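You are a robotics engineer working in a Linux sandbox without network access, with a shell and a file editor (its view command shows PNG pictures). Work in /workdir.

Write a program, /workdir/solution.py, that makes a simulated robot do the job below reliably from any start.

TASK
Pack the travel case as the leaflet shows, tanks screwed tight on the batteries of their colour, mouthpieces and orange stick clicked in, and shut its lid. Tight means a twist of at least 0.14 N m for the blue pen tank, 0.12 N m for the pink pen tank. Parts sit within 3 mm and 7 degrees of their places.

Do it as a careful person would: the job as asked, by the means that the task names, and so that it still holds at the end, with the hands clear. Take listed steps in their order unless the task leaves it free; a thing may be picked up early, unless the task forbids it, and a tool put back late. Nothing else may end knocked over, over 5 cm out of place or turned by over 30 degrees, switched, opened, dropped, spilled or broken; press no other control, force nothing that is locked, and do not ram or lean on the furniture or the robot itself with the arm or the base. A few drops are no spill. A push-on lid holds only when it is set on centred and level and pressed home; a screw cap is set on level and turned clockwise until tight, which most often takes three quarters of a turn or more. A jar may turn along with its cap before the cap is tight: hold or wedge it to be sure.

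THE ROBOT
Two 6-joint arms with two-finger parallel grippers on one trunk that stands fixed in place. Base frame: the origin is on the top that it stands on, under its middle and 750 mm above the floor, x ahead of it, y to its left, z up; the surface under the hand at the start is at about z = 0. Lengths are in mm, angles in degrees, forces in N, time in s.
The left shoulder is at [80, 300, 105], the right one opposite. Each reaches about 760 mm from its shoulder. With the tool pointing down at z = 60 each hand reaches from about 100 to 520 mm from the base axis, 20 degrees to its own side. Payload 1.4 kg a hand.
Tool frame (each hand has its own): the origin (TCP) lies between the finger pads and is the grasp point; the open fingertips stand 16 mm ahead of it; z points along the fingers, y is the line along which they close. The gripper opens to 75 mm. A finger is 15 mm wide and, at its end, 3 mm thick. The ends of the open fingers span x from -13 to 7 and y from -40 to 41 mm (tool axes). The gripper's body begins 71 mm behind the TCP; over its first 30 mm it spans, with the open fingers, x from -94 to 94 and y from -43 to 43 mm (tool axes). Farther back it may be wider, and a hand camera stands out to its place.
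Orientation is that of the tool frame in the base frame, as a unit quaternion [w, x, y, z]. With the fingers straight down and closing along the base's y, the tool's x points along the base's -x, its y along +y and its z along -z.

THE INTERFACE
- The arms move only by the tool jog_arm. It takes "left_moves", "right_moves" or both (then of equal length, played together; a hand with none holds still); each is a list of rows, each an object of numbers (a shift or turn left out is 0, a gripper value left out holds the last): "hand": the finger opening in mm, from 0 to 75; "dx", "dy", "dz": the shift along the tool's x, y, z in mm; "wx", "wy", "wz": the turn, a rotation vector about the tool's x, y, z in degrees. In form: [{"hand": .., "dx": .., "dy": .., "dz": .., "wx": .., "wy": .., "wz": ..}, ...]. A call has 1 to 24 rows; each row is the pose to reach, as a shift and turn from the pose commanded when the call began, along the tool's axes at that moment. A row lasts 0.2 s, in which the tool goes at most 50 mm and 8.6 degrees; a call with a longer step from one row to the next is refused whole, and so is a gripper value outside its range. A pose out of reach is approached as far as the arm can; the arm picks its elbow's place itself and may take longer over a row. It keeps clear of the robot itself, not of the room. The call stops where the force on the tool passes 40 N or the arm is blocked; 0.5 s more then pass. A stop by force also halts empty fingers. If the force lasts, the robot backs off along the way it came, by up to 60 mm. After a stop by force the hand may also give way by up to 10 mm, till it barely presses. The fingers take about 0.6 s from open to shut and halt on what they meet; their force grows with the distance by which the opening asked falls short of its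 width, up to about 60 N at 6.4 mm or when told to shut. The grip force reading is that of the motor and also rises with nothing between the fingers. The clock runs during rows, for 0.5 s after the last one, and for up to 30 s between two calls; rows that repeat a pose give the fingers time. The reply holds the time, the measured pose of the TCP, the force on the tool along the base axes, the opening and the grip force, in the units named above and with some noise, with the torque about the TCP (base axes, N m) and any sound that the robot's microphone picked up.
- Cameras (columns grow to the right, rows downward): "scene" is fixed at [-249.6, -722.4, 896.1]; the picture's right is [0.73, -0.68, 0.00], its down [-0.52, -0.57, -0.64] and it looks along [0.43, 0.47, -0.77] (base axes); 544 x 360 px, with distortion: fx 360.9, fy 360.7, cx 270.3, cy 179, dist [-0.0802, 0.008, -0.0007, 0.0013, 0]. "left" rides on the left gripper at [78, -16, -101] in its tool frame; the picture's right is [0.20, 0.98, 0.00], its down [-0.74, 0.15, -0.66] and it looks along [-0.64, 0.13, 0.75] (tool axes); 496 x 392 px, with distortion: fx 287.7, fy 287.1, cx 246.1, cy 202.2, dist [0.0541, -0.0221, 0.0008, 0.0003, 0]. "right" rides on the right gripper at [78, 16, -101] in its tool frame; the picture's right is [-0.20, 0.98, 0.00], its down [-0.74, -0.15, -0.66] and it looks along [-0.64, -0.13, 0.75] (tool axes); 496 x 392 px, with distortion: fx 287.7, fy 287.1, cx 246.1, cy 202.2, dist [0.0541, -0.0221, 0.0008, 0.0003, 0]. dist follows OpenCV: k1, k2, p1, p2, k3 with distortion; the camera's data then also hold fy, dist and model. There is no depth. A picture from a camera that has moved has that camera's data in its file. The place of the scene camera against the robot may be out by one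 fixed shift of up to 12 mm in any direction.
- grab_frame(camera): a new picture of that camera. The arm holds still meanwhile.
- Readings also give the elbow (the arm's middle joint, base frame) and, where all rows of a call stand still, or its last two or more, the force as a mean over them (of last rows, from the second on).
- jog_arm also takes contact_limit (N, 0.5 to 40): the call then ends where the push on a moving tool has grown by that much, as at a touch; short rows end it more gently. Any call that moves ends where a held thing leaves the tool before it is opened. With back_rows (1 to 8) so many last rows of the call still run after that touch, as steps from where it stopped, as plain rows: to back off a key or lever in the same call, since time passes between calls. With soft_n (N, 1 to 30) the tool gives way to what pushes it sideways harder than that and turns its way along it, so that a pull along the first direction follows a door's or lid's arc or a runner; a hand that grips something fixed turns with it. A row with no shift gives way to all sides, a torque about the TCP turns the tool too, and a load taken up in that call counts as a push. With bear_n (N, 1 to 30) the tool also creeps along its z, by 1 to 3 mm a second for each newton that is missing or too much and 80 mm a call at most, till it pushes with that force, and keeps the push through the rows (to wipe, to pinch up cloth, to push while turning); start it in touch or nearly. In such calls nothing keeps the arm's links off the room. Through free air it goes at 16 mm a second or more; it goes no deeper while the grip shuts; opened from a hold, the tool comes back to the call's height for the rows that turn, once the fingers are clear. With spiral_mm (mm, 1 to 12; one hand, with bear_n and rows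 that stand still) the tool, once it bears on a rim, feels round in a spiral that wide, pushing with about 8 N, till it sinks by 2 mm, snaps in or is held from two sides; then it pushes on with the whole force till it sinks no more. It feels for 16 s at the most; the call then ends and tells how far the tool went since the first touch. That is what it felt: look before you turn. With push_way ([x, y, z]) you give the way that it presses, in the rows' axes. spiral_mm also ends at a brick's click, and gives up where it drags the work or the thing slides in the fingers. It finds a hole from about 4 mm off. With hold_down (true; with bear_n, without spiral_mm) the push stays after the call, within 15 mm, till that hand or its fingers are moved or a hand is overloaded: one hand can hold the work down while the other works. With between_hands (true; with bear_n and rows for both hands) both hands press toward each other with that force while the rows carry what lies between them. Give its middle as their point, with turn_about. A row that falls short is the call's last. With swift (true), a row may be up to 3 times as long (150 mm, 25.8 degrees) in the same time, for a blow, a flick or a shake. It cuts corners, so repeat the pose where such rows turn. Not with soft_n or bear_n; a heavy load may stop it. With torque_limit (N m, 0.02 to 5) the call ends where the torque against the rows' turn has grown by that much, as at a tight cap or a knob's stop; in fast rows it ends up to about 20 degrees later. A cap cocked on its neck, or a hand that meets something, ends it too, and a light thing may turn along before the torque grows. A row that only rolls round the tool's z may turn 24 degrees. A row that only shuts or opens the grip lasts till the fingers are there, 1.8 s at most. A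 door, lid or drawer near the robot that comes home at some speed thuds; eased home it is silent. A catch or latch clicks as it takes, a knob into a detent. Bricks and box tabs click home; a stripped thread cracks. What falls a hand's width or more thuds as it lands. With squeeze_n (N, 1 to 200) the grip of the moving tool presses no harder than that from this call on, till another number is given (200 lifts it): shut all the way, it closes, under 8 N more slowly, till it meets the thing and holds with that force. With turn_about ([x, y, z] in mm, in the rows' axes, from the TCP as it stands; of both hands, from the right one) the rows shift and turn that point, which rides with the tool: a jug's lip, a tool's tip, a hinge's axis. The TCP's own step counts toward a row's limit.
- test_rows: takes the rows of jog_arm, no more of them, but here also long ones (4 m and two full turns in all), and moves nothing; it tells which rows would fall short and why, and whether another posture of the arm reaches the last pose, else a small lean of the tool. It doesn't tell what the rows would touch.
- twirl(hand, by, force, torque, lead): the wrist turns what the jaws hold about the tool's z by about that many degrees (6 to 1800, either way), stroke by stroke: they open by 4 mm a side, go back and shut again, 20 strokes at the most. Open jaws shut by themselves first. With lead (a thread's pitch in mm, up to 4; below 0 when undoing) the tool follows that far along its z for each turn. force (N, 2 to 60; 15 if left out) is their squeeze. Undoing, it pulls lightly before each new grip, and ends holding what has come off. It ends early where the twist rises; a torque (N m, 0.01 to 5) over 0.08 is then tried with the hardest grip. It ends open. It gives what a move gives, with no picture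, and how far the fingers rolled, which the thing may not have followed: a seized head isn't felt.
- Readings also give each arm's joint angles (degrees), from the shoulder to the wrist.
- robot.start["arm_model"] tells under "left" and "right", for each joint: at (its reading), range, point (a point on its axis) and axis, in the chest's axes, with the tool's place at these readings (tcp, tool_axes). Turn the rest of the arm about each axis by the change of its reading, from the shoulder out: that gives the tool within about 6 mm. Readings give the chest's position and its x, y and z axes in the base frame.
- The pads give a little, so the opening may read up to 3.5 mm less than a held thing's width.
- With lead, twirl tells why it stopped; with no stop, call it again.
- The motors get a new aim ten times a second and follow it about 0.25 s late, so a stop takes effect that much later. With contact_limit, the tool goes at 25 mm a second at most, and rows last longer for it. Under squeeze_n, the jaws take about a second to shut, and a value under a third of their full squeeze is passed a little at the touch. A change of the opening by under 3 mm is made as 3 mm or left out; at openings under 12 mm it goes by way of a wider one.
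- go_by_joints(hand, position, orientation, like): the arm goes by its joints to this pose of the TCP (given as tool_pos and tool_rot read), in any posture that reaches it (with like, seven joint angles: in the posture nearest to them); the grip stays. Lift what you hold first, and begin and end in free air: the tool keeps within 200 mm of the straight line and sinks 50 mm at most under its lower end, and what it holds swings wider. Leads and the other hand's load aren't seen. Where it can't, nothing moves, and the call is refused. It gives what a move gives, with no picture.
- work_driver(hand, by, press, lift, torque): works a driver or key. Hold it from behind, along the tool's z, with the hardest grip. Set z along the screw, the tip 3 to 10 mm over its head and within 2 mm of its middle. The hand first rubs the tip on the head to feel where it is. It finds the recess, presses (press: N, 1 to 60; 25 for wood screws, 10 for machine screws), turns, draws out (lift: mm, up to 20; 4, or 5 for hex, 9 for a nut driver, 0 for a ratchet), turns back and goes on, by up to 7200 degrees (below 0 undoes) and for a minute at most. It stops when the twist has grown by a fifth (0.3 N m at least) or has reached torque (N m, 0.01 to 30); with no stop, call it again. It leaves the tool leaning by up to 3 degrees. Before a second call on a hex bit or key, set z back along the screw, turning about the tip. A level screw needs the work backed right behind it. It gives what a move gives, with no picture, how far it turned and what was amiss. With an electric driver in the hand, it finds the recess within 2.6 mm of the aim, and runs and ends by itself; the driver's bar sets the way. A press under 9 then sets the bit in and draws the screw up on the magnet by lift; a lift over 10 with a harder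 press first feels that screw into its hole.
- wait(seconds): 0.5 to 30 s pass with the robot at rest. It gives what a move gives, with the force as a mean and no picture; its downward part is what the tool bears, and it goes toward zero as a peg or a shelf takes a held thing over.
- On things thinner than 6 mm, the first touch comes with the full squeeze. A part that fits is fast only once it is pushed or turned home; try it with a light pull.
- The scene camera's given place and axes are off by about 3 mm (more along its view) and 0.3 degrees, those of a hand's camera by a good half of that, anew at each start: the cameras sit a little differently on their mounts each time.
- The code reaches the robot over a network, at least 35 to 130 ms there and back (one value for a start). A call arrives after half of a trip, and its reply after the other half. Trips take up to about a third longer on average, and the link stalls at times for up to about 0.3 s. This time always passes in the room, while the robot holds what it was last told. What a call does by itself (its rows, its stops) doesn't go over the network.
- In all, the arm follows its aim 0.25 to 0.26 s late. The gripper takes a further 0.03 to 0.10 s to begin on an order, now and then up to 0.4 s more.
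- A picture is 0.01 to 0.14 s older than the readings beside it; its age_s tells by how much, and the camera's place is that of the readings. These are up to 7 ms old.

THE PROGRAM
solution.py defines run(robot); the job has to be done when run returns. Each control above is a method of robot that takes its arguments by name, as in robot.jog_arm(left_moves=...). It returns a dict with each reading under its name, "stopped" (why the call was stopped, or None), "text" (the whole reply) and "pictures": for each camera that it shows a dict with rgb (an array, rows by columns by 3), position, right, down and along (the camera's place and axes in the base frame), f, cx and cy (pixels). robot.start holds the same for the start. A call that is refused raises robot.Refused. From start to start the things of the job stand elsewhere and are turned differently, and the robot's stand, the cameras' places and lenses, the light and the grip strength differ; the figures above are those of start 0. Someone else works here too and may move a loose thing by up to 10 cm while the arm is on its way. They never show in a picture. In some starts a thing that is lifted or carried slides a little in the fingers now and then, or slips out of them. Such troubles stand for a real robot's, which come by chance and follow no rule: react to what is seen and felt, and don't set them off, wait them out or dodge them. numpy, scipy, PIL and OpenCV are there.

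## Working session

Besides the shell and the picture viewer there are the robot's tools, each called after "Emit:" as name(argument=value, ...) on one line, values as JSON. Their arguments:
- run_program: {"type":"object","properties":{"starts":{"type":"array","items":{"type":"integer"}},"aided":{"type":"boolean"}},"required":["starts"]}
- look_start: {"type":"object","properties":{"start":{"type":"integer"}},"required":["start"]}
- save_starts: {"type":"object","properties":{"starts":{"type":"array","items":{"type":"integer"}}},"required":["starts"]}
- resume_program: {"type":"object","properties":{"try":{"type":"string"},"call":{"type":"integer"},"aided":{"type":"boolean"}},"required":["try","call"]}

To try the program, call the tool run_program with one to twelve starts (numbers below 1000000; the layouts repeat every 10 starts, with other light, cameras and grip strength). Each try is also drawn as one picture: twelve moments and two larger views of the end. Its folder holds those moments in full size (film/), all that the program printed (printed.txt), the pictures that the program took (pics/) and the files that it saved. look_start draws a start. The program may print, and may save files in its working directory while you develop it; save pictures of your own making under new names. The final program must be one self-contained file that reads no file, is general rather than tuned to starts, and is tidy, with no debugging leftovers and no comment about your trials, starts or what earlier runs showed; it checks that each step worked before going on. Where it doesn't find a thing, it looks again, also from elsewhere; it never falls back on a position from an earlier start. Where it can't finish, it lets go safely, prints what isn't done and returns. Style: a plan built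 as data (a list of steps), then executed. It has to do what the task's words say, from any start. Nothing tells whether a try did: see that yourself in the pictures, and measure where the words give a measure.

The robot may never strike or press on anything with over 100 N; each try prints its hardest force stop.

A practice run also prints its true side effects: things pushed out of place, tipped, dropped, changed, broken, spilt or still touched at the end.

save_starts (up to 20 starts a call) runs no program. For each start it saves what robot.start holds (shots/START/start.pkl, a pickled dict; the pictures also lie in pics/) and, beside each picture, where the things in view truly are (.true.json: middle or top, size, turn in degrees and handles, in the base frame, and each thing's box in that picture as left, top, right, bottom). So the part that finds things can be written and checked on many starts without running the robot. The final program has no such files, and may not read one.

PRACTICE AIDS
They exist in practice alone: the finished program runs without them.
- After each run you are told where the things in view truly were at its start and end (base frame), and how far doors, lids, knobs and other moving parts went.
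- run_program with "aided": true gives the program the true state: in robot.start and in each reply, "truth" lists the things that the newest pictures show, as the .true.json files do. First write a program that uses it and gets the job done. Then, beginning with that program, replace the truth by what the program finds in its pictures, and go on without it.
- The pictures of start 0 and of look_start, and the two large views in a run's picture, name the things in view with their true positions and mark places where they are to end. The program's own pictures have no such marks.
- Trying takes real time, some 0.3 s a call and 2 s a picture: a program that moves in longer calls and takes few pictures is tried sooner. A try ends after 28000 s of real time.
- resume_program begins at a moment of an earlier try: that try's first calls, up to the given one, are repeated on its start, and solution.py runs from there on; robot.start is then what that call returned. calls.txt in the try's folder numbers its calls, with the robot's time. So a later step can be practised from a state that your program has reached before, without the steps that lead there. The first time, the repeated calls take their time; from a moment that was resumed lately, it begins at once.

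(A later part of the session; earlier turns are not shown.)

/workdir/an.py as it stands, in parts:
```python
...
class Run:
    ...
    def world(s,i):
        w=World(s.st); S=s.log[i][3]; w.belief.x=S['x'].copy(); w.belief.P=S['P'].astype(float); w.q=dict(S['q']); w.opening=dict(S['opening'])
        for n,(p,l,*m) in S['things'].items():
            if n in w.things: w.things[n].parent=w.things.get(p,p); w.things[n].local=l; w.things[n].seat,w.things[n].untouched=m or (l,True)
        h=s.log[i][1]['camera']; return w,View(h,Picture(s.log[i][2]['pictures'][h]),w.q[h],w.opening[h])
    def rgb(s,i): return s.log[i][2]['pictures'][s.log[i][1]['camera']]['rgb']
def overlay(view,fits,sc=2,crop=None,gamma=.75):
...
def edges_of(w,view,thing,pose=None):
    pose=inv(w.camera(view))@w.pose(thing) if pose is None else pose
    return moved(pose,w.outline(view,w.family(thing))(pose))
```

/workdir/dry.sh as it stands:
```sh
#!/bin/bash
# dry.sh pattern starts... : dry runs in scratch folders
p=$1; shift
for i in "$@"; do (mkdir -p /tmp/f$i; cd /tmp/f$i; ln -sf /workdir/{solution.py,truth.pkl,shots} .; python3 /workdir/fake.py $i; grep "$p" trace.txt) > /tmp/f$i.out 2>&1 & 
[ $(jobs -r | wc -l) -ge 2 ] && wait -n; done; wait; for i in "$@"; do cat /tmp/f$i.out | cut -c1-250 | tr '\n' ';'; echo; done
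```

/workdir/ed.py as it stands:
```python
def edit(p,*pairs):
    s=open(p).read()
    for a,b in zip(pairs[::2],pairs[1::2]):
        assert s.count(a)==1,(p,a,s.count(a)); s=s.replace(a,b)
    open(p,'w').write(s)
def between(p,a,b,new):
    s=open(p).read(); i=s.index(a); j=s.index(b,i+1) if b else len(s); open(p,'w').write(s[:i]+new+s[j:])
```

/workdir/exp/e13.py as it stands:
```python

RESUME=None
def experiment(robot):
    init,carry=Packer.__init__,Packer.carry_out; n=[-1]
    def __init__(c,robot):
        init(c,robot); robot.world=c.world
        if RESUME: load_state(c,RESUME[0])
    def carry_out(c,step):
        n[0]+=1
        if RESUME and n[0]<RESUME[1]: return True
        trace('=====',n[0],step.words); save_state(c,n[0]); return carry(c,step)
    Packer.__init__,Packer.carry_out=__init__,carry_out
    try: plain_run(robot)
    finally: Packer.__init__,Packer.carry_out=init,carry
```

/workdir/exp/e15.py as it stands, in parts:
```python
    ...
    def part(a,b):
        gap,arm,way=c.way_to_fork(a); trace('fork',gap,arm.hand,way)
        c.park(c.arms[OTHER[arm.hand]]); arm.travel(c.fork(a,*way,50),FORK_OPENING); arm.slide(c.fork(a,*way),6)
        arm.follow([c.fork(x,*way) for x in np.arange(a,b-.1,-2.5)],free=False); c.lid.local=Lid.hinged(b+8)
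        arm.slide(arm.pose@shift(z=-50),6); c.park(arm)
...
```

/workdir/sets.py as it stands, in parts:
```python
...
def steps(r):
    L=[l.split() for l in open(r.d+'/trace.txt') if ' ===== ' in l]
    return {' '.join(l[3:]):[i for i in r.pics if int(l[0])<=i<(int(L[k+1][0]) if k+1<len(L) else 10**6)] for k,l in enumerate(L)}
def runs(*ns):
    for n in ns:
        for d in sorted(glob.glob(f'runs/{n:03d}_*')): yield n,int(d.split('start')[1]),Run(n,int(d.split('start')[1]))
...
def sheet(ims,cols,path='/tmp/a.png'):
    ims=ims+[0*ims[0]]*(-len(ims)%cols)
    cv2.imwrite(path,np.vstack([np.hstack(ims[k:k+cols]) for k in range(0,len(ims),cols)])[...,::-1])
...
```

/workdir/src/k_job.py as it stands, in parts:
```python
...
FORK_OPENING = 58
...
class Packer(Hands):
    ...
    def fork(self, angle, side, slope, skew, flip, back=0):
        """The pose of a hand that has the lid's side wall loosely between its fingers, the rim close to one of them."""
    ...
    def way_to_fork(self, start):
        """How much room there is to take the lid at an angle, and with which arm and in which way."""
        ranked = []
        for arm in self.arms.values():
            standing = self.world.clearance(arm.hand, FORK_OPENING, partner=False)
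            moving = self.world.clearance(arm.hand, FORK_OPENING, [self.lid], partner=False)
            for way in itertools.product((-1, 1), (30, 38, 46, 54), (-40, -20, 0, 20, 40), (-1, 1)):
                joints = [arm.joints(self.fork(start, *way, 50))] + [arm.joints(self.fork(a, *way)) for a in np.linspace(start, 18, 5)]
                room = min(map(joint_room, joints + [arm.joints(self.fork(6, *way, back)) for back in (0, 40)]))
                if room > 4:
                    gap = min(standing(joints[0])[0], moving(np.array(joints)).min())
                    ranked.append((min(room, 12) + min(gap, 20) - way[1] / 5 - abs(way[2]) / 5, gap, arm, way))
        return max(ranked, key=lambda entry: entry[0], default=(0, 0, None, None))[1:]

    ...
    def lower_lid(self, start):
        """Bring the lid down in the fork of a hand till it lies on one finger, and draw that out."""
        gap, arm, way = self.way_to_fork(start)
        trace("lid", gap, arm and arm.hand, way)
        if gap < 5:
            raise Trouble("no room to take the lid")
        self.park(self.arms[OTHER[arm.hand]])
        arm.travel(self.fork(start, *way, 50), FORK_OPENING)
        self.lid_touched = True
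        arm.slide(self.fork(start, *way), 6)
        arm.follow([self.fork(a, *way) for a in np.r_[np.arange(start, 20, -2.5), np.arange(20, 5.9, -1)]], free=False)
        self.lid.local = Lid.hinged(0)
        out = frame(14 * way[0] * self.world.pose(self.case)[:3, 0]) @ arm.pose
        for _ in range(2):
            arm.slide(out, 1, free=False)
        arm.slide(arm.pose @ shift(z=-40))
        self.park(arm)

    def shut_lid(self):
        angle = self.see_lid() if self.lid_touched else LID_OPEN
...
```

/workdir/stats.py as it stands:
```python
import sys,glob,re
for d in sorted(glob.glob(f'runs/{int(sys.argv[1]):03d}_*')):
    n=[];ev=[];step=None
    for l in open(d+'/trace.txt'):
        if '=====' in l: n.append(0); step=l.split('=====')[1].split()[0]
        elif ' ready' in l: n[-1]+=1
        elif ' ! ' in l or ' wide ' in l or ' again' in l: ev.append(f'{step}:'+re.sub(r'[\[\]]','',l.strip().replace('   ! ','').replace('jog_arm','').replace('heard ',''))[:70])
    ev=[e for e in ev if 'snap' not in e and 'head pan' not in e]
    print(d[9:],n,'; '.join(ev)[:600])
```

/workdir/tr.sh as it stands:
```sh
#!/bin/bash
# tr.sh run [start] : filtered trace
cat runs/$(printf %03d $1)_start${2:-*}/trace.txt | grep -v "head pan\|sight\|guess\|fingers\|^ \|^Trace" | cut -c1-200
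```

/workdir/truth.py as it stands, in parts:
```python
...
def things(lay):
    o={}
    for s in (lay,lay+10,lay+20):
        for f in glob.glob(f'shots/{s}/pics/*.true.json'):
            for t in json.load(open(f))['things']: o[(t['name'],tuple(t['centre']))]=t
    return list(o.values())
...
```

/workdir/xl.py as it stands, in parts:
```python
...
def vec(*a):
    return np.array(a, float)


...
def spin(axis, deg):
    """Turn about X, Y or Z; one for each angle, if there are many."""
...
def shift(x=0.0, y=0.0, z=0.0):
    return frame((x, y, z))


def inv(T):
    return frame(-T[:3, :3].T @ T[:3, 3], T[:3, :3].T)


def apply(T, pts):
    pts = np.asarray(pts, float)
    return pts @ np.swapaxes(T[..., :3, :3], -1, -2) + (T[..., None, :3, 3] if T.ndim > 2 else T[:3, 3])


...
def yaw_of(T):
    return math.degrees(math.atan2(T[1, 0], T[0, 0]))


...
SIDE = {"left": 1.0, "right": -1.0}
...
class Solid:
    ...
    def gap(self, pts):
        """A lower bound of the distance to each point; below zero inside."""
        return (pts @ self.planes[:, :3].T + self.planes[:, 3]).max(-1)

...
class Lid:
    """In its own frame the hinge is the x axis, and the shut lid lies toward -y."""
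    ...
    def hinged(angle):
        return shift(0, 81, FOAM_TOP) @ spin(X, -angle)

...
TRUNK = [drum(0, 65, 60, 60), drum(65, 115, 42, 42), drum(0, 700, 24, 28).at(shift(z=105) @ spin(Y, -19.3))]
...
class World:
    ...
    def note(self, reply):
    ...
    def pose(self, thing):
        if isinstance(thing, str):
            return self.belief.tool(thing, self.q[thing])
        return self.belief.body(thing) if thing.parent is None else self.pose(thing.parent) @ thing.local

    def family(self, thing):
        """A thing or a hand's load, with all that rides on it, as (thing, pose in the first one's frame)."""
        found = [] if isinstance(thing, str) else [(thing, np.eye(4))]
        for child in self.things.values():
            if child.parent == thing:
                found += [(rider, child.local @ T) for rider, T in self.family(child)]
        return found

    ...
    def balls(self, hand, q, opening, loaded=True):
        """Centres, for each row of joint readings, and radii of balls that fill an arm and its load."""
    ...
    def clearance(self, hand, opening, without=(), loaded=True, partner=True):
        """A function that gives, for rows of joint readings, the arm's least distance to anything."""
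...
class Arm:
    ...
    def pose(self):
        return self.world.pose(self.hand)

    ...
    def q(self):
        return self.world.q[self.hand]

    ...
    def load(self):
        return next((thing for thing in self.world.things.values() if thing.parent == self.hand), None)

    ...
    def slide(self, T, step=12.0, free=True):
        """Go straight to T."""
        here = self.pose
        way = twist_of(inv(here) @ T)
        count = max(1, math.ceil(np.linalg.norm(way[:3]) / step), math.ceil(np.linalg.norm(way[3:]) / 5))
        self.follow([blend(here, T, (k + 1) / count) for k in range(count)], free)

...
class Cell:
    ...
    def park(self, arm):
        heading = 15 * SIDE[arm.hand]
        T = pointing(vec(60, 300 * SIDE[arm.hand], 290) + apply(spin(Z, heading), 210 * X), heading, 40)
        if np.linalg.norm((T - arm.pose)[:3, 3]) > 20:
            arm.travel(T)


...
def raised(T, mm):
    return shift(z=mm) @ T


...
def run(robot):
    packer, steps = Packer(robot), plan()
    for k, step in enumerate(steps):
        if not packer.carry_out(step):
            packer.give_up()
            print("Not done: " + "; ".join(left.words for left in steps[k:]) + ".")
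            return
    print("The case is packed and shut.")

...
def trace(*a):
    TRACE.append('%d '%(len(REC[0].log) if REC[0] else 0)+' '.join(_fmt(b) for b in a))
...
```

```bash
cd /workdir; python3 stats.py 33 | cut -c1-200; cat > verify.py <<'E'
from sets import *
import sys
rows={}
for n,s,r in runs(int(sys.argv[1])):
    last={}; case=None
    lid=int([l for l in open(r.d+'/trace.txt') if 'shut the lid' in l and '=====' in l][0].split()[0])
    for i,e in enumerate(r.log[:lid]):
        T=e[2].get('truth',[]) if e[0]=='grab_frame' else []
        for t in T:
            if t['name']=='travel case': case=shift(*t['centre'][:2])@spin(Z,t['yaw'])
        for t in T:
            if case is None or 'centre' not in t: continue
            p=apply(inv(case),vec(*t['centre']))
            if abs(p[0])<110 and abs(p[1])<78 and p[2]<34 and 'travel' not in t['name']:
                key=t['name']+(' %d'%round((p[0]+88)/32) if 'coil' in t['name'] else ' %d'%(p[1]<-39) if 'mouth' in t['name'] else '')
                last[key]=(*p,t.get('tilt',0),(t['yaw']-yaw_of(case)+180)%360-180)
    for k,v in last.items(): rows.setdefault(k,[]).append(v)
for k,v in sorted(rows.items()):
    v=np.array(v); print('%-24s n=%d'%(k,len(v)),' '.join('%s %6.1f..%6.1f'%(a,c.min(),c.max()) for a,c in zip(('x','y','z','tilt','yaw'),v.T)))
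E
python3 verify.py 33; ./tr.sh 33 62 | tail -9; python3 - <<'E'
import pickle
st,log=pickle.load(open('/workdir/runs/033_start60/log.pkl','rb'))
for e in log[::-1]:
    t=[t for t in e[2].get('truth',[]) if 'wall' in t['name'] or 'stick' in t['name']]
    if len(t)==2: print(t); break
print([t for t in st['truth'] if 'wall' in t['name'] or 'stick' in t['name']])
E
```

```text
start60 [0, 1, 0, 1, 1, 0, 1, 1, 1, 1, 1, 1, 1, 1, 1, 1, 1, 1, 1, 1, 1, 1, 0] 0:25 wide pen parts holder 0.30 86 1.50; 22:814  thud
start61 [0, 1, 0, 1, 1, 0, 1, 1, 1, 1, 1, 1, 1, 1, 1, 1, 1, 1, 1, 1, 1, 1, 0] 22:834  thud
start62 [0, 1, 0, 1, 1, 0, 1, 1, 1, 1, 1, 1, 1, 1, 2, 1, 1, 2, 1, 1, 1, 1, 0] 22:842  stopped stopped in row 5 (right hand): the held thing left the to; 22:843  thud
start63 [0, 1, 0, 1, 1, 0, 1, 3, 1, 1, 1, 1, 2, 1, 1, 1, 1, 1, 1, 1, 1, 1, 0] 22:854  thud; 22:856  left hand out of reach, approached as far as the arm can row 4 (r
start64 [0, 1, 0, 1, 1, 0, 3, 1, 1, 1, 2, 1, 1, 1, 1, 1, 1, 1, 1, 1, 1, 1, 0] 22:808  thud
start65 [0, 1, 0, 1, 2, 0, 1, 1, 1, 1, 1, 1, 2, 1, 1, 1, 1, 1, 1, 1, 1, 1, 0] 22:788  thud
start66 [0, 1, 0, 1, 2, 0, 1, 1, 1, 1, 1, 1, 2, 1, 1, 1, 1, 1, 1, 1, 2, 3, 0] 22:864  thud; 22:866  left hand out of reach, approached as far as the arm can row 3 (r
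start67 [0, 1, 0, 1, 1, 0, 1, 1, 1, 1, 1, 1, 1, 1, 1, 1, 1, 1, 1, 1, 2, 1, 0] 
start68 [0, 1, 0, 3, 1, 0, 1, 1, 1, 1, 1, 1, 1, 1, 1, 1, 1, 1, 1, 1, 1, 2, 0] 22:865  thud
start69 [0, 1, 0, 1, 1, 0, 1, 1, 1, 1, 1, 1, 1, 1, 1, 1, 1, 1, 1, 1, 1, 1, 0] 22:797  thud
black mouthpiece 0       n=10 x   18.8..  20.4 y  -23.7.. -21.9 z   20.0..  20.0 tilt   89.0..  90.0 yaw  -91.0.. -90.0
black mouthpiece 1       n=10 x   17.9..  20.1 y  -55.2.. -53.4 z   20.0..  20.0 tilt   90.0..  90.0 yaw  -90.0..  90.0
blue pen battery         n=10 x  -64.7.. -62.0 y  -55.7.. -53.9 z   20.0..  20.0 tilt   90.0..  90.0 yaw  -90.0..  90.0
blue pen tank            n=10 x   -9.3..  -5.9 y  -55.5.. -53.9 z   20.0..  20.0 tilt   90.0..  90.0 yaw  -90.0..  90.0
brass pen coil 0         n=10 x  -89.1.. -86.6 y   57.2..  59.5 z   24.0..  24.0 tilt    0.0..   0.0 yaw  -60.0.. 170.0
brass pen coil 1         n=10 x  -57.2.. -55.0 y   57.7..  59.7 z   24.0..  24.0 tilt    0.0..   0.0 yaw  -90.0.. 170.0
brass pen coil 2         n=10 x  -25.3.. -23.2 y   57.5..  58.8 z   24.0..  24.0 tilt    0.0..   0.0 yaw  -90.0.. 170.0
brass pen coil 3         n=10 x    7.0..   9.2 y   57.4..  59.0 z   24.0..  24.0 tilt    0.0..   0.0 yaw -110.0.. 170.0
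cherry refill            n=10 x   86.3..  89.1 y  -55.0.. -52.6 z   29.0..  29.0 tilt    0.0..   0.0 yaw  -70.0..  90.0
menthol refill           n=10 x   86.8..  89.0 y   17.4..  19.5 z   29.0..  29.0 tilt    0.0..   0.0 yaw  -79.0..  90.0
orange charging stick    n=9 x  -46.0.. -44.1 y   17.6..  19.7 z   23.0..  23.0 tilt   90.0..  90.0 yaw -131.0..  83.0
pink pen battery         n=10 x  -63.3.. -61.2 y  -23.9.. -21.8 z   20.0..  20.0 tilt   90.0..  90.0 yaw  -90.0.. -90.0
pink pen tank            n=10 x   -7.9..  -5.8 y  -23.6.. -22.1 z   20.0..  20.0 tilt   90.0..  90.0 yaw  -90.0..  90.0
short car plug           n=10 x   24.0..  26.1 y   17.0..  19.3 z   22.0..  22.0 tilt   90.0..  90.0 yaw  -90.0.. -90.0
tobacco refill           n=10 x   87.0..  89.3 y   53.7..  55.6 z   29.0..  29.0 tilt    0.0..   0.0 yaw -170.0.. 110.0
vanilla refill           n=10 x   86.8..  88.5 y  -18.9.. -16.5 z   29.0..  29.0 tilt    0.0..   0.0 yaw  -60.0.. 130.0
white wall plug          n=10 x  -78.0.. -76.4 y   17.4..  19.0 z   23.0..  23.0 tilt   90.0..  90.0 yaw -135.0..  47.0
835 placed red refill 0.69 34 [-0.51 -0.29 -0.14 -1.37 0.13 -0.00]
835 ===== 22 shut the lid
835 lid 19.61 right [-1 54 0 1]
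842    ! jog_arm [[stopped stopped in row 5 (right hand): the held thing left the tool; the commanded pose is now the measured one]]
843    ! jog_arm [[heard thud]]
847 lid seen 0.00 4133.00
849 lid seen 0.00 10683.00
852 lid seen 0.00 21241.00
852 lid fit 0.11 16 [0.08 0.04 -0.01 0.04 -0.02 -0.00]
[{'name': 'white wall plug', 'centre': [227.0, -162.0, 23.0], 'size': [22.0, 30.0, 46.0], 'yaw': -46.0, 'tilt': 90, 'foot_top_z': [12.0, 34.0]}, {'name': 'orange charging stick', 'centre': [229.0, -194.0, 23.0], 'size': [10.0, 18.0, 38.0], 'yaw': -49.0, 'tilt': 90, 'foot_top_z': [18.0, 28.0]}]
[{'name': 'white wall plug', 'centre': [192.0, -17.0, 27.0], 'size': [22.0, 30.0, 46.0], 'yaw': 178.0, 'tilt': 0, 'foot_top_z': [4.0, 50.0]}, {'name': 'orange charging stick', 'centre': [117.0, -14.0, 29.0], 'size': [10.0, 18.0, 38.0], 'yaw': 178.0, 'tilt': 0, 'foot_top_z': [10.0, 48.0]}]
```

```bash
cd /workdir && for d in runs/033_* runs/030_*; do awk -v d=${d#runs/} '/=====/{if(n){s=0;for(i=3;i<=n-5;i++)s+=a[i]; printf "%s n=%d free %.3f last:",d,n,s/(n-7); for(i=n-4;i<=n;i++)printf " %s",a[i]; printf " | "}; n=0} / twist /{a[++n]=$3} END{print ""}' $d/trace.txt; done
```

```text
033_start60 n=24 free 0.032 last: 0.04 0.00 0.03 0.20 0.24 | 033_start60 n=25 free 0.018 last: 0.06 0.07 0.05 0.26 0.26 | 
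033_start61 n=25 free 0.029 last: 0.05 0.06 0.13 0.23 0.23 | 033_start61 n=24 free 0.011 last: 0.02 0.02 -0.00 0.18 0.29 | 
033_start62 n=24 free 0.028 last: 0.02 0.00 0.02 0.25 0.24 | 033_start62 n=26 free 0.032 last: 0.05 0.06 0.18 0.20 0.21 | 
033_start63 n=25 free 0.034 last: 0.04 0.03 0.03 0.19 0.26 | 033_start63 n=25 free 0.024 last: 0.01 0.02 0.10 0.28 0.26 | 
033_start64 n=25 free 0.028 last: 0.02 0.01 0.03 0.18 0.27 | 033_start64 n=25 free 0.026 last: 0.02 0.04 0.15 0.24 0.29 | 
033_start65 n=24 free 0.025 last: 0.06 0.02 0.03 0.21 0.22 | 033_start65 n=25 free 0.031 last: 0.04 0.08 0.05 0.20 0.26 | 
033_start66 n=25 free 0.027 last: 0.02 -0.02 0.16 0.23 0.19 | 033_start66 n=26 free 0.024 last: 0.00 0.10 0.15 0.26 0.20 | 
033_start67 n=25 free 0.014 last: 0.01 0.03 0.19 0.22 0.18 | 033_start67 n=25 free 0.012 last: 0.03 0.03 0.20 0.22 0.22 | 
033_start68 n=25 free 0.009 last: -0.02 0.01 0.06 0.25 0.18 | 033_start68 n=26 free 0.034 last: 0.05 0.10 0.21 0.13 0.25 | 
033_start69 n=24 free 0.034 last: 0.02 0.05 0.02 0.23 0.24 | 033_start69 n=25 free 0.039 last: 0.03 0.03 0.18 0.19 0.21 | 
030_start50 n=25 free 0.034 last: 0.01 0.02 0.11 0.25 0.24 | 030_start50 n=24 free 0.030 last: 0.03 0.03 0.07 0.19 0.29 | 
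030_start51 n=25 free 0.026 last: 0.02 0.00 0.13 0.20 0.22 | 030_start51 n=26 free 0.023 last: 0.02 0.06 0.18 0.23 0.21 | 
030_start52 n=24 free 0.033 last: 0.03 0.04 -0.00 0.20 0.25 | 030_start52 n=24 free 0.034 last: 0.02 0.03 0.00 0.18 0.24 | 
030_start53 n=25 free 0.023 last: 0.04 0.04 0.18 0.20 0.27 | 030_start53 n=24 free 0.038 last: 0.02 0.03 0.04 0.18 0.24 | 
030_start54 n=26 free 0.031 last: 0.03 0.14 0.16 0.25 0.27 | 030_start54 n=25 free 0.033 last: 0.04 0.03 0.09 0.27 0.28 | 
030_start55 n=25 free 0.024 last: -0.02 0.02 0.11 0.18 0.24 | 030_start55 n=24 free 0.035 last: 0.04 0.02 0.06 0.12 0.31 | 
030_start56 n=25 free 0.031 last: -0.00 0.01 0.03 0.19 0.24 | 030_start56 n=25 free 0.026 last: 0.04 0.01 0.19 0.20 0.28 | 
030_start57 n=25 free 0.027 last: 0.01 0.01 0.07 0.20 0.24 | 030_start57 n=24 free 0.032 last: 0.05 0.03 0.02 0.20 0.27 | 
030_start58 n=25 free 0.018 last: 0.02 -0.00 0.14 0.26 0.19 | 030_start58 n=25 free 0.015 last: 0.01 0.05 0.04 0.21 0.25 | 
030_start59 n=25 free 0.029 last: 0.06 0.04 0.18 0.23 0.20 | 030_start59 n=25 free 0.033 last: 0.03 0.04 0.11 0.25 0.21 | 
```

```bash
cd /workdir && python3 - <<'E'
from ed import *
edit('src/k_job.py','(30, 38, 46, 54), (-40','(30, 34, 38), (-40')
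E
./mk.sh exp/e13.py; ./dry.sh " again" 2 7 3 6 B-300_{19,21} B-100_33 B-200_13 B-200_14 B-200_15 A0_4 A0_5 | sed 's/The case is packed and shut/OK/'
```

```text
OK.;2 cpu 52 [] ['lid 18.22 right [-1 38 -40 1]'];
OK.;7 cpu 46 [] ['lid 11.61 left [1 38 -20 -1]'];
OK.;3 cpu 74 [] ['lid 22.51 left [-1 30 0 1]'];
OK.;6 cpu 59 [] ['lid 20.22 left [-1 34 0 1]'];
[233, -347, 85] [203, -71, 93] [189, 190, 82];OK.;B-300_19 cpu 55 ['coil 2 12'] ['tip right 23.63', 'lid 11.11 left [1 38 0 -1]'];
[219, -344, 95] [202, -87, 98] [212, 202, 108];OK.;B-300_21 cpu 50 ['coil 2 12', 'red refill -12'] ['tip right 24.80', 'lid 10.32 left [1 34 0 -1]'];
[232, -144, 100] [197, 116, 88] [191, 390, 78];OK.;B-100_33 cpu 42 ['green refill -12'] ['tip right 22.96', 'lid 22.52 right [-1 34 0 1]'];
[215, -247, 97] [197, 41, 97] [200, 305, 106];OK.;B-200_13 cpu 43 ['brown refill -12', 'red refill -12'] ['lid 17.08 right [-1 38 -40 1]'];
[217, -242, 95] [179, 13, 91] [190, 286, 89];OK.;B-200_14 cpu 51 ['brown refill -12', 'yellow refill -12'] ['tip right 22.07', 'lid 21.81 right [-1 38 -40 1]'];
[222, -246, 86] [204, 16, 84] [193, 296, 88];OK.;B-200_15 cpu 46 ['brown refill -12', 'yellow refill -12'] ['lid 12.29 right [-1 38 0 1]'];
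[188, 43, -79] [197, -215, -92] [212, -500, -75];OK.;A0_4 cpu 57 ['red refill -12'] ['lid 22.51 left [-1 30 0 1]'];
[182, 46, -90] [204, -242, -92] [187, -504, -108];OK.;A0_5 cpu 54 [] ['lid 22.51 left [-1 30 0 1]'];
```

```bash
cd /workdir && python3 - <<'E'
from ed import *
edit('src/k_job.py','''        ranked = []
        for arm in self.arms.values():
            standing''','''        ranked, angles, case = [], np.linspace(start, 18, 5), self.world.pose(self.case)
        ways = [way for way in itertools.product((-1, 1), (30, 34, 38), (-40, -20, -10, 0, 10, 20, 40), (-1, 1))
                if all(abs(self.fork(a, *way)[:3, 2] @ (case @ Lid.hinged(a))[:3, 2]) < 0.63 for a in angles)]
        for arm in self.arms.values():
            standing''','''for way in itertools.product((-1, 1), (30, 34, 38), (-40, -20, 0, 20, 40), (-1, 1)):
''','''for way in ways:
''','for a in np.linspace(start, 18, 5)]\n                room','for a in angles]\n                room')
E
./mk.sh exp/e13.py; ./dry.sh " again" 2 7 3 6 B-300_{19,21} B-100_33 B-200_13 B-200_14 B-200_16 | sed 's/The case is packed and shut/OK/'
```

```text
OK.;2 cpu 50 [] ['tip right 23.52', 'lid 21.72 right [-1 34 0 1]'];
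OK.;7 cpu 49 [] ['lid 10.75 left [1 38 10 -1]'];
OK.;3 cpu 54 [] ['lid 22.51 left [-1 30 0 1]'];
OK.;6 cpu 50 [] ['lid 20.22 left [-1 34 0 1]'];
[233, -347, 85] [203, -71, 93] [189, 190, 82];OK.;B-300_19 cpu 55 ['coil 2 12'] ['tip right 23.63', 'lid 11.11 left [1 38 0 -1]'];
[219, -344, 95] [202, -87, 98] [212, 202, 108];OK.;B-300_21 cpu 49 ['coil 2 12', 'red refill -12'] ['tip right 24.80', 'lid 10.32 left [1 34 0 -1]'];
[232, -144, 100] [197, 116, 88] [191, 390, 78];OK.;B-100_33 cpu 49 ['green refill -12'] ['tip right 22.96', 'lid 22.52 right [-1 34 0 1]'];
[215, -247, 97] [197, 41, 97] [200, 305, 106];OK.;B-200_13 cpu 50 ['brown refill -12', 'red refill -12'] ['lid 10.56 right [-1 38 20 1]'];
[217, -242, 95] [179, 13, 91] [190, 286, 89];OK.;B-200_14 cpu 49 ['brown refill -12', 'yellow refill -12'] ['tip right 22.07', 'lid 12.31 right [-1 38 10 1]'];
[227, -242, 80] [195, 14, 82] [183, 282, 72];OK.;B-200_16 cpu 45 ['brown refill -12', 'green refill -12', 'yellow refill -22'] ['lid 15.77 right [-1 38 10 1]'];
```

```bash
cd /workdir && grep -h "out of reach" runs/033_*/trace.txt runs/030_*/trace.txt | cut -c1-330; ./tr.sh 33 63 | tail -8;  ./tr.sh 33 60 | head -3; grep -B3 -A8 "wide" runs/033_start60/trace.txt | cut -c1-120; for s in 0 1 2 3 4 5 6 7 8 9; do ./tr.sh 33 6$s | tail -1; done
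```

```text
856    ! jog_arm [[left hand out of reach, approached as far as the arm can row 4 (row 4: the arm would meet the robot's body; short by 4.0 mm and 0.0 degrees)]]
866    ! jog_arm [[left hand out of reach, approached as far as the arm can row 3 (row 3: the arm would meet the robot's body; short by 6.0 mm and 0.0 degrees)]]
854    ! jog_arm [[left hand out of reach, approached as far as the arm can row 3 (row 3: the arm would meet the robot's body; short by 4.0 mm and 0.0 degrees)]]
847 ===== 22 shut the lid
847 lid 22.51 left [-1 30 0 1]
854    ! jog_arm [[heard thud]]
856    ! jog_arm [[left hand out of reach, approached as far as the arm can row 4 (row 4: the arm would meet the robot's body; short by 4.0 mm and 0.0 degrees)]]
860 lid seen 0.00 21714.00
862 lid seen 0.00 43930.00
865 lid seen 0.00 61396.00
865 lid fit 0.97 125 [-0.65 -1.58 -2.25 -0.65 0.12 0.27]
0 ===== 0 find the case and the holders
25 wide pen parts holder 0.30 86 1.50
52 ===== 1 start the blue tank on its battery
17 sight case 1.00 404 1.39 [221.53 -238.98 272.37]
19 sight case 0.99 425 1.12 [223.34 -239.94 273.05]
21 sight case 1.00 403 1.71 [223.42 -240.29 273.22]
25 wide pen parts holder 0.30 86 1.50
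28 sight pen parts holder 0.81 560 1.15 [148.74 35.97 268.18]
30 sight pen parts holder 0.88 554 1.30 [148.02 38.69 268.05]
32 sight pen parts holder 0.87 463 1.34 [148.58 38.55 267.67]
37 sight pen parts holder 0.87 644 2.03 [157.80 41.70 269.63]
40 sight pen parts holder 0.94 626 2.02 [156.79 41.32 269.40]
43 sight pen parts holder 0.86 547 1.13 [156.69 41.42 269.39]
47 sight refill holder 0.91 502 1.77 [194.26 -488.11 273.55]
49 sight refill holder 0.77 546 1.87 [194.06 -488.16 273.55]
827 lid fit 1.00 84 [-0.35 -0.07 -0.32 0.63 0.16 0.15]
845 lid fit 1.00 123 [-0.28 -0.99 -1.19 1.53 -0.23 -0.23]
852 lid fit 0.11 16 [0.08 0.04 -0.01 0.04 -0.02 -0.00]
865 lid fit 0.97 125 [-0.65 -1.58 -2.25 -0.65 0.12 0.27]
819 lid fit 1.00 123 [0.24 -1.26 -0.59 1.45 -0.28 -0.12]
799 lid fit 0.92 114 [-0.67 -1.06 -0.77 1.48 -0.09 -0.04]
875 lid fit 1.00 123 [0.75 -0.50 -0.62 1.26 -0.37 -0.26]
844 lid fit 0.95 129 [-3.75 2.80 -1.44 0.16 0.68 0.72]
876 lid fit 0.99 125 [-0.46 -1.02 -1.22 1.88 -0.19 -0.11]
808 lid fit 0.98 130 [-0.18 -0.84 -2.52 -0.61 -0.17 0.19]
```

```bash
cd /workdir && cat > t.py <<'E'
from sets import *
r=Run(33,63); w,v=r.world(846); 
for t in w.things.values():
    if t.name=='lid': t.local=Lid.hinged(0)
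for i in (854,855):
    w.note(r.log[i][2]); print(w.q, w.clearance('left',58)(w.q['left']), w.clearance('left',58,[w.things['lid'],w.things['case']],partner=False)(w.q['left']))
    c,rad=w.balls('left',w.q['left'],58); 
    for S in TRUNK: print(np.round((S.gap(c[0])-rad).min()),end=' ')
r=Run(33,60); print([l for l in open(r.d+'/trace.txt') if 'guess' in l]); ims=[]
for i in (24,27):
    w,v=r.world(i); ims.append(overlay(v,[edges_of(w,v,w.things['pen parts holder'])],1))
sheet(ims,2)
E
python3 t.py
```

```text
{'left': array([ 85.22,   4.21, 144.61, -31.22,  86.97, -87.58]), 'right': array([-13.16, -27.34,  90.13,  73.87,  92.86,   1.67])} [-0.1] [-0.1]
-0.0 4.0 18.0 {'left': array([ 84.89,  -6.45, 149.52, -25.56,  86.89, -87.59]), 'right': array([-13.18, -27.38,  90.14,  73.89,  92.85,   1.66])} [-8.77] [-8.77]
-2.0 -9.0 5.0 ['15 guess case [0.46 212.00 -243.00 272.00] 0.31\n', '15 guess pen parts holder [0.16 281.00 546.00 56.00] 0.15\n', '15 guess refill holder [0.36 182.00 -495.00 270.00] 0.11\n']
```

View /tmp/a.png

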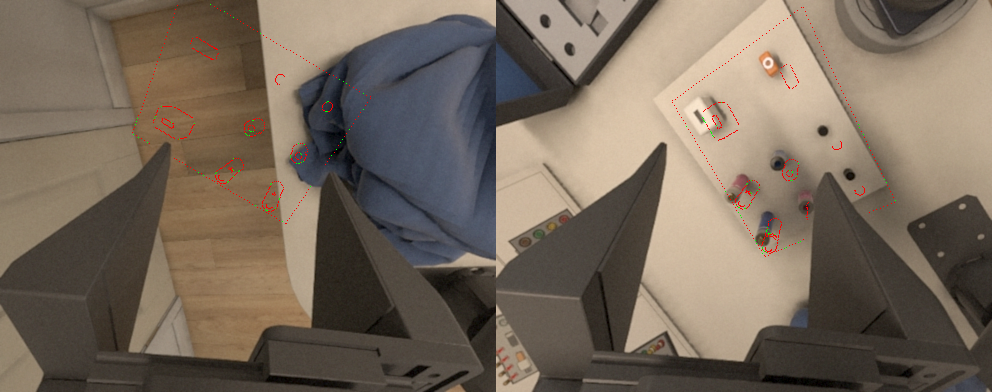

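```bash
cd /workdir && python3 - <<'E'
from ed import *
between('src/k_job.py','''            standing = self.world.clearance''','''        return max(ranked, key=lambda entry: entry[0], default=(0, 0, None''','''            standing, moving, leaving = (self.world.clearance(arm.hand, FORK_OPENING, without, partner=False)
                                         for without in ([], [self.lid], [thing for thing, _ in self.world.family(self.case)]))
            for way in ways:
                poses = [self.fork(start, *way, 50)] + [self.fork(a, *way) for a in angles] + [self.fork(6, *way, back) for back in (0, 25)]
                joints = [arm.joints(T) for T in poses]
                room = min(map(joint_room, joints))
                if room > 4:
                    gap = min(standing(joints[0])[0], moving(np.array(joints[:-2])).min(), leaving(joints[-1])[0] + 10)
                    ranked.append((min(room, 12) + min(gap, 20) - way[1] / 5 - abs(way[2]) / 5, gap, arm, way))
''')
edit('src/k_job.py','''        arm.slide(arm.pose @ shift(z=-40))
        self.park(arm)

    def shut''','''        arm.slide(raised(arm.pose @ shift(z=-18), 22))
        self.park(arm)

    def shut''')
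E
./mk.sh exp/e13.py; ./dry.sh " again" 0 1 2 3 4 5 6 7 8 9 | sed 's/The case is packed and shut/OK/'
```

```text
OK.;0 cpu 54 [] ['lid 22.51 left [-1 30 0 1]'];
OK.;1 cpu 57 [] ['lid 22.51 left [-1 30 0 1]'];
OK.;2 cpu 46 [] ['tip right 23.52', 'lid 21.72 right [-1 34 0 1]'];
OK.;3 cpu 59 [] ['lid 24.32 left [-1 30 -10 1]'];
OK.;4 cpu 49 [] ['lid 22.51 left [-1 30 0 1]'];
OK.;5 cpu 51 [] ['lid 22.39 left [-1 30 0 1]'];
OK.;6 cpu 56 [] ['lid 19.43 left [-1 30 -20 1]'];
OK.;7 cpu 48 [] ['lid 10.75 left [1 38 10 -1]'];
OK.;8 cpu 62 [] ['lid 22.51 left [-1 30 0 1]'];
OK.;9 cpu 64 [] ['lid 22.51 left [-1 30 0 1]'];
```

```bash
cd /workdir && grep -H "slid!" -B1 runs/033_*/trace.txt runs/030_*/trace.txt | grep "slid?" | sed 's#runs/##; s#/trace.txt##' | cut -c1-130; cat moved.py; python3 moved.py 33; python3 moved.py 30
```

```text
033_start61-164 slid? blue battery 0.60 62 0.96 109 [-3.00 -0.91 0.11 0.05 0.06 1.71]
033_start62-298 slid? pink battery 0.36 55 0.85 129 [0.83 -4.11 0.48 -0.60 -0.19 0.63]
033_start63-145 slid? blue battery 0.41 83 0.83 158 [-1.98 -0.14 0.07 -0.06 -0.19 0.74]
033_start66-152 slid? blue battery 0.59 104 0.78 136 [0.17 -5.31 0.63 -0.57 0.66 1.23]
033_start66-297 slid? pink battery 0.30 43 0.75 103 [-1.63 -7.51 0.31 -0.33 0.92 -0.92]
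033_start68-155 slid? blue battery 0.54 96 0.83 129 [-0.42 -3.84 0.23 -0.22 0.51 0.53]
033_start68-304 slid? pink battery 0.57 103 0.71 128 [-1.65 -4.63 0.29 -0.29 0.04 0.76]
033_start69-276 slid? pink battery 0.59 102 0.80 127 [-0.83 -5.88 -0.08 0.08 -0.34 2.15]
030_start51-151 slid? blue battery 0.62 110 0.85 145 [-0.97 -4.39 0.68 -0.66 0.88 0.02]
030_start51-288 slid? pink battery 0.32 52 0.85 106 [-0.29 -7.85 0.34 -0.32 -0.14 1.26]
030_start51-394 slid? pink battery 0.62 72 0.91 111 [0.59 7.28 -0.07 -0.08 -0.00 -0.85]
030_start52-150 slid? blue battery 0.29 42 0.83 123 [0.17 -4.16 0.22 -0.22 -0.13 1.42]
030_start54-159 slid? blue battery 0.29 42 0.83 130 [-1.23 -3.56 0.74 -0.98 -0.13 0.54]
030_start55-151 slid? blue battery 0.65 104 0.78 132 [-1.05 -3.42 0.37 -0.40 0.64 0.37]
030_start56-145 slid? blue battery 0.59 94 0.79 131 [0.26 -4.51 0.53 -0.53 0.77 0.51]
030_start56-277 slid? pink battery 0.59 105 0.81 134 [-1.21 -4.24 0.48 -0.54 0.40 0.36]
030_start58-287 slid? pink battery 0.28 43 0.76 137 [-0.34 -5.19 0.51 -0.54 1.16 -1.56]
030_start59-281 slid? pink battery 0.66 115 0.83 141 [-0.06 -4.69 0.03 -0.02 -0.45 1.99]
import sys,glob,re,pickle,numpy as np
for d in sorted(glob.glob(f'runs/{int(sys.argv[1]):03d}_*')):
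    st,log=pickle.load(open(d+'/log.pkl','rb')); seen={}; ev=[]
    for i,e in enumerate(log):
        for t in e[2].get('truth',[]) if e[0]=='grab_frame' else []:
            if t['name'] in('travel case','pen parts holder','refill holder','travel case leaflet','green towel','blue staff t-shirt'):
                p=np.array(t['centre'][:2]+[t.get('yaw',0)])
                if t['name'] in seen and np.abs((p-seen[t['name']]+180)%360-180).max()>1.5: ev.append(f"{i} {t['name']} {p-seen[t['name']]}")
                if t['name'] not in seen or np.abs(p-seen[t['name']]).max()>1.5: seen[t['name']]=p
    print(d[9:],'; '.join(ev)[:300])
start60 
start61 
start62 846 travel case [-7. 19. -8.]
start63 
start64 
start65 
start66 
start67 837 travel case [-2. -2.  1.]
start68 
start69 
start50 
start51 
start52 876 travel case [-9. 27. -9.]
start53 
start54 
start55 
start56 
start57 
start58 
start59 
```

```bash
cd /workdir && ./tr.sh 30 51 | awk '$1>=360 && $1<=412' | cut -c1-130
```

```text
360 load pink mouthpiece 0.76 16 [-0.44 0.07 -0.30 -0.09 -1.91 0.02] [0.16 0.10 27.08] [1.60 -0.09 -57.28]
362 part pink battery 0.93 104 [-0.11 0.36 -0.00 0.03 0.33 0.00]
362 slid? pink mouthpiece 0.55 12 0.69 27 [5.18 9.71 0.31 0.17 -0.03 3.92]
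362 load pink mouthpiece 0.55 12 [-0.44 0.09 -0.32 -0.16 -0.73 0.03] [0.52 0.14 27.05] [0.43 -0.16 -57.30]
364 part pink battery 0.89 93 [-0.04 0.35 -0.00 0.05 0.41 0.00]
367 ready
368 sunk [-0.60 -0.51 -0.52] [0.20 -1.10 3.30]
369 sunk [-0.75 -0.38 -1.40] [0.50 -1.50 4.00]
370 sunk [-0.94 -0.73 -1.89] [0.60 -1.60 5.90]
371 sunk [-1.15 0.50 -2.03] [1.80 -3.30 8.40]
372 sunk [-1.15 -0.49 -2.95] [0.20 -0.30 7.20]
373 sunk [-2.52 -1.17 -3.67] [2.00 -5.10 9.70]
374 sunk [-2.46 -1.55 -4.65] [-0.60 0.90 9.30]
375    ! jog_arm [[heard snap]]
375 sunk [0.01 -1.08 -7.50] [-1.80 3.80 7.50]
382 ===== 9 pack the pink pen
384 part pink battery 0.92 133 [-0.13 0.36 -0.00 0.12 0.33 0.00]
386 part pink battery 0.91 153 [-0.08 0.24 0.00 0.02 0.17 0.00]
389 grip pink battery 12.70
392 slid? pink battery 0.51 61 0.84 82 [0.22 8.16 0.02 0.23 0.00 -0.51]
392 meet 64.92 38.89 138
394 slid? pink battery 0.62 72 0.91 111 [0.59 7.28 -0.07 -0.08 -0.00 -0.85]
394 slid!
394 load pink battery 0.91 111 [0.59 7.28 -0.07 -0.08 -0.00 -0.85] [1.69 0.20 114.12] [-0.81 -0.08 -57.29]
396 offered 0.75 190 [-0.77 -2.21 -0.21 0.25 0.16 -0.08]
398 offered 0.85 208 [-0.52 -0.86 -0.33 0.62 0.32 -0.02]
400 offered 0.85 197 [-0.45 -0.33 -0.59 0.37 0.35 0.00]
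405 grip pink battery 12.70
410 load pink battery 0.86 139 [-0.71 0.03 -0.73 -0.00 -0.42 0.12] [-48.49 -0.07 10.20] [57.30 0.12 0.25]
```

```bash
cd /workdir && cat > slides.py <<'E'
# true place of a held part relative to the believed tool, against where the grip put it
from sets import *
import sys
NAME={'blue battery':'blue pen battery','pink battery':'pink pen battery','blue tank':'blue pen tank','pink tank':'pink pen tank','wall plug':'white wall plug','stick':'orange charging stick','car plug':'short car plug','brown refill':'tobacco refill','green refill':'menthol refill','yellow refill':'vanilla refill','red refill':'cherry refill'}
BN={'case':'travel case','pen parts holder':'pen parts holder','refill holder':'refill holder'}
for n,s,r in runs(*map(int,sys.argv[1:])):
    ev=[]; tot=0
    for step,ii in steps(r).items():
        if 'tight' in step or 'lid' in step or 'find' in step: continue
        base=None; prev=None
        for i in ii:
            S=r.log[i][3]; tr=r.log[i][2].get('truth',[])
            held=[(k,v) for k,v in S['things'].items() if v[0] in SIDE and v[1] is not None]
            if not held:
                prev=i; continue
            name,(h,local,seat,_)=held[0]; w,v=r.world(i); part=w.things[name]
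            tn=NAME.get(name,'black mouthpiece' if 'mouth' in name else 'brass pen coil')
            mid=vec(0,0,{'b':37}.get('b' if 'battery' in name else '',part.shape.length/2))
            if base is None or base[0]!=h: base=(h,seat if seat is not None else local,[])
            est=apply(w.pose(h)@base[1],mid); c=[vec(*t['centre']) for t in tr if t['name']==tn]
            if not c: continue
            d=min(c,key=lambda p:np.linalg.norm(p-est))-est; base[2].append((i,d))
            if abs(d[2])>3.5 and (np.linalg.norm(d)<25) and est[2]<150: ev.append(f'{name}@{i}:{d[2]:.0f}')
            tot+=1
    seen=set(); out=[]
    for e in ev:
        k=e.split('@')[0]
        if k not in seen: seen.add(k); out.append(e+f'x{sum(x.startswith(k) for x in ev)}')
    if out: print(n,s,tot,out)
E
python3 slides.py 28 30 33 27 2>&1 | cut -c1-200
```

```text
28 41 80 ['wall plug@611:4x1']
28 44 73 ['wall plug@564:4x1']
28 45 76 ['wall plug@552:4x2']
28 47 81 ['coil 3@743:4x5']
30 51 73 ['pink battery@391:-9x1']
30 54 75 ['wall plug@612:4x3']
30 56 76 ['wall plug@593:-4x1']
30 58 73 ['wall plug@580:4x3']
33 64 77 ['wall plug@570:4x2']
27 31 131 ['wall plug@697:4x1']
27 35 126 ['wall plug@599:4x6']
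27 39 116 ['wall plug@897:4x3']
```

```bash
cd /workdir && python3 - <<'E'
from sets import *
r=Run(30,51)
for i in range(385,394):
    n,k,rep,S=r.log[i]
    if n=='grab_frame': print(i,[(t['name'],t['centre'],t['tilt']) for t in rep['truth'] if 'pink' in t['name'] or 'parts' in t['name']])
    else: print(i,len(k['left_moves']) if 'left_moves' in k else 'R',k.get('squeeze_n'),rep['clock'],rep['left_tool_pos'],rep['left_force'],rep['left_gripper_width'],rep['left_finger_force'])
print(r.log[390][2]['text'][:600])
ims=[r.rgb(i) for i in (385,389,391)]
sheet([cv2.resize(im[60:300,140:360],None,fx=2,fy=2,interpolation=cv2.INTER_CUBIC) for im in ims],3)
E
```

```text
385 [('pink pen battery', [215.0, 60.0, 41.0], 0), ('pink pen tank', [215.0, 60.0, 97.0], 0)]
386 1 None 618.7 [205.9, 42.6, 112.7] [0.7, -0.6, 1.2] 31.9 0.1
387 1 40 620.0 [206.2, 42.5, 112.8] [0.7, -0.6, -1.2] 12.7 34.3
388 1 None 620.8 [206.2, 42.6, 112.8] [1.2, -0.1, 0.4] 12.7 34.3
389 [('pink pen battery', [215.0, 59.0, 41.0], 0), ('pink pen tank', [215.0, 60.0, 97.0], 0)]
390 4 None 622.4 [206.3, 42.5, 132.1] [-0.2, 0.2, -1.5] 12.9 35.1
391 [('pink pen battery', [216.0, 60.0, 51.0], 1), ('pink pen tank', [216.0, 59.0, 107.0], 1)]
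392 19 None 628.7 [263.6, -15.4, 341.4] [0.5, -1.7, 1.9] 12.9 35.5
393 [('pink pen battery', [312.0, -63.0, 277.0], 60), ('pink pen tank', [284.0, -25.0, 305.0], 60), ('pen parts holder', [170.0, 40.0, 10.0], 0)]
clock: 622.4
left_tool_pos: [206.3, 42.5, 132.1]
left_tool_rot: [0.039, 0.487, 0.872, -0.017]
left_force: [-0.2, 0.2, -1.5]
left_wrist_torque: [-0.05, -0.03, 0.01]
left_gripper_width: 12.9
left_finger_force: 35.1
left_joint angles: [60.4, 10.4, 0.0, 90.9, 73.8, 90.6, 2.0]
left_elbow: [93.0, 241.0, 364.9]
right_tool_pos: [260.0, -361.6, 286.3]
right_tool_rot: [0.328, 0.134, 0.933, -0.055]
right_force: [0.4, 0.1, 0.5]
right_wrist_torque: [0.02, 0.01, 0.04]
right_gripper_width: 31.5
right_finger_force: 0.0
right_joint angles: [-16.4, -27.4, 0.0, 91.4, 77.1, 90.8, -0.4]
right_elbow: [-37.1, -271.1
```

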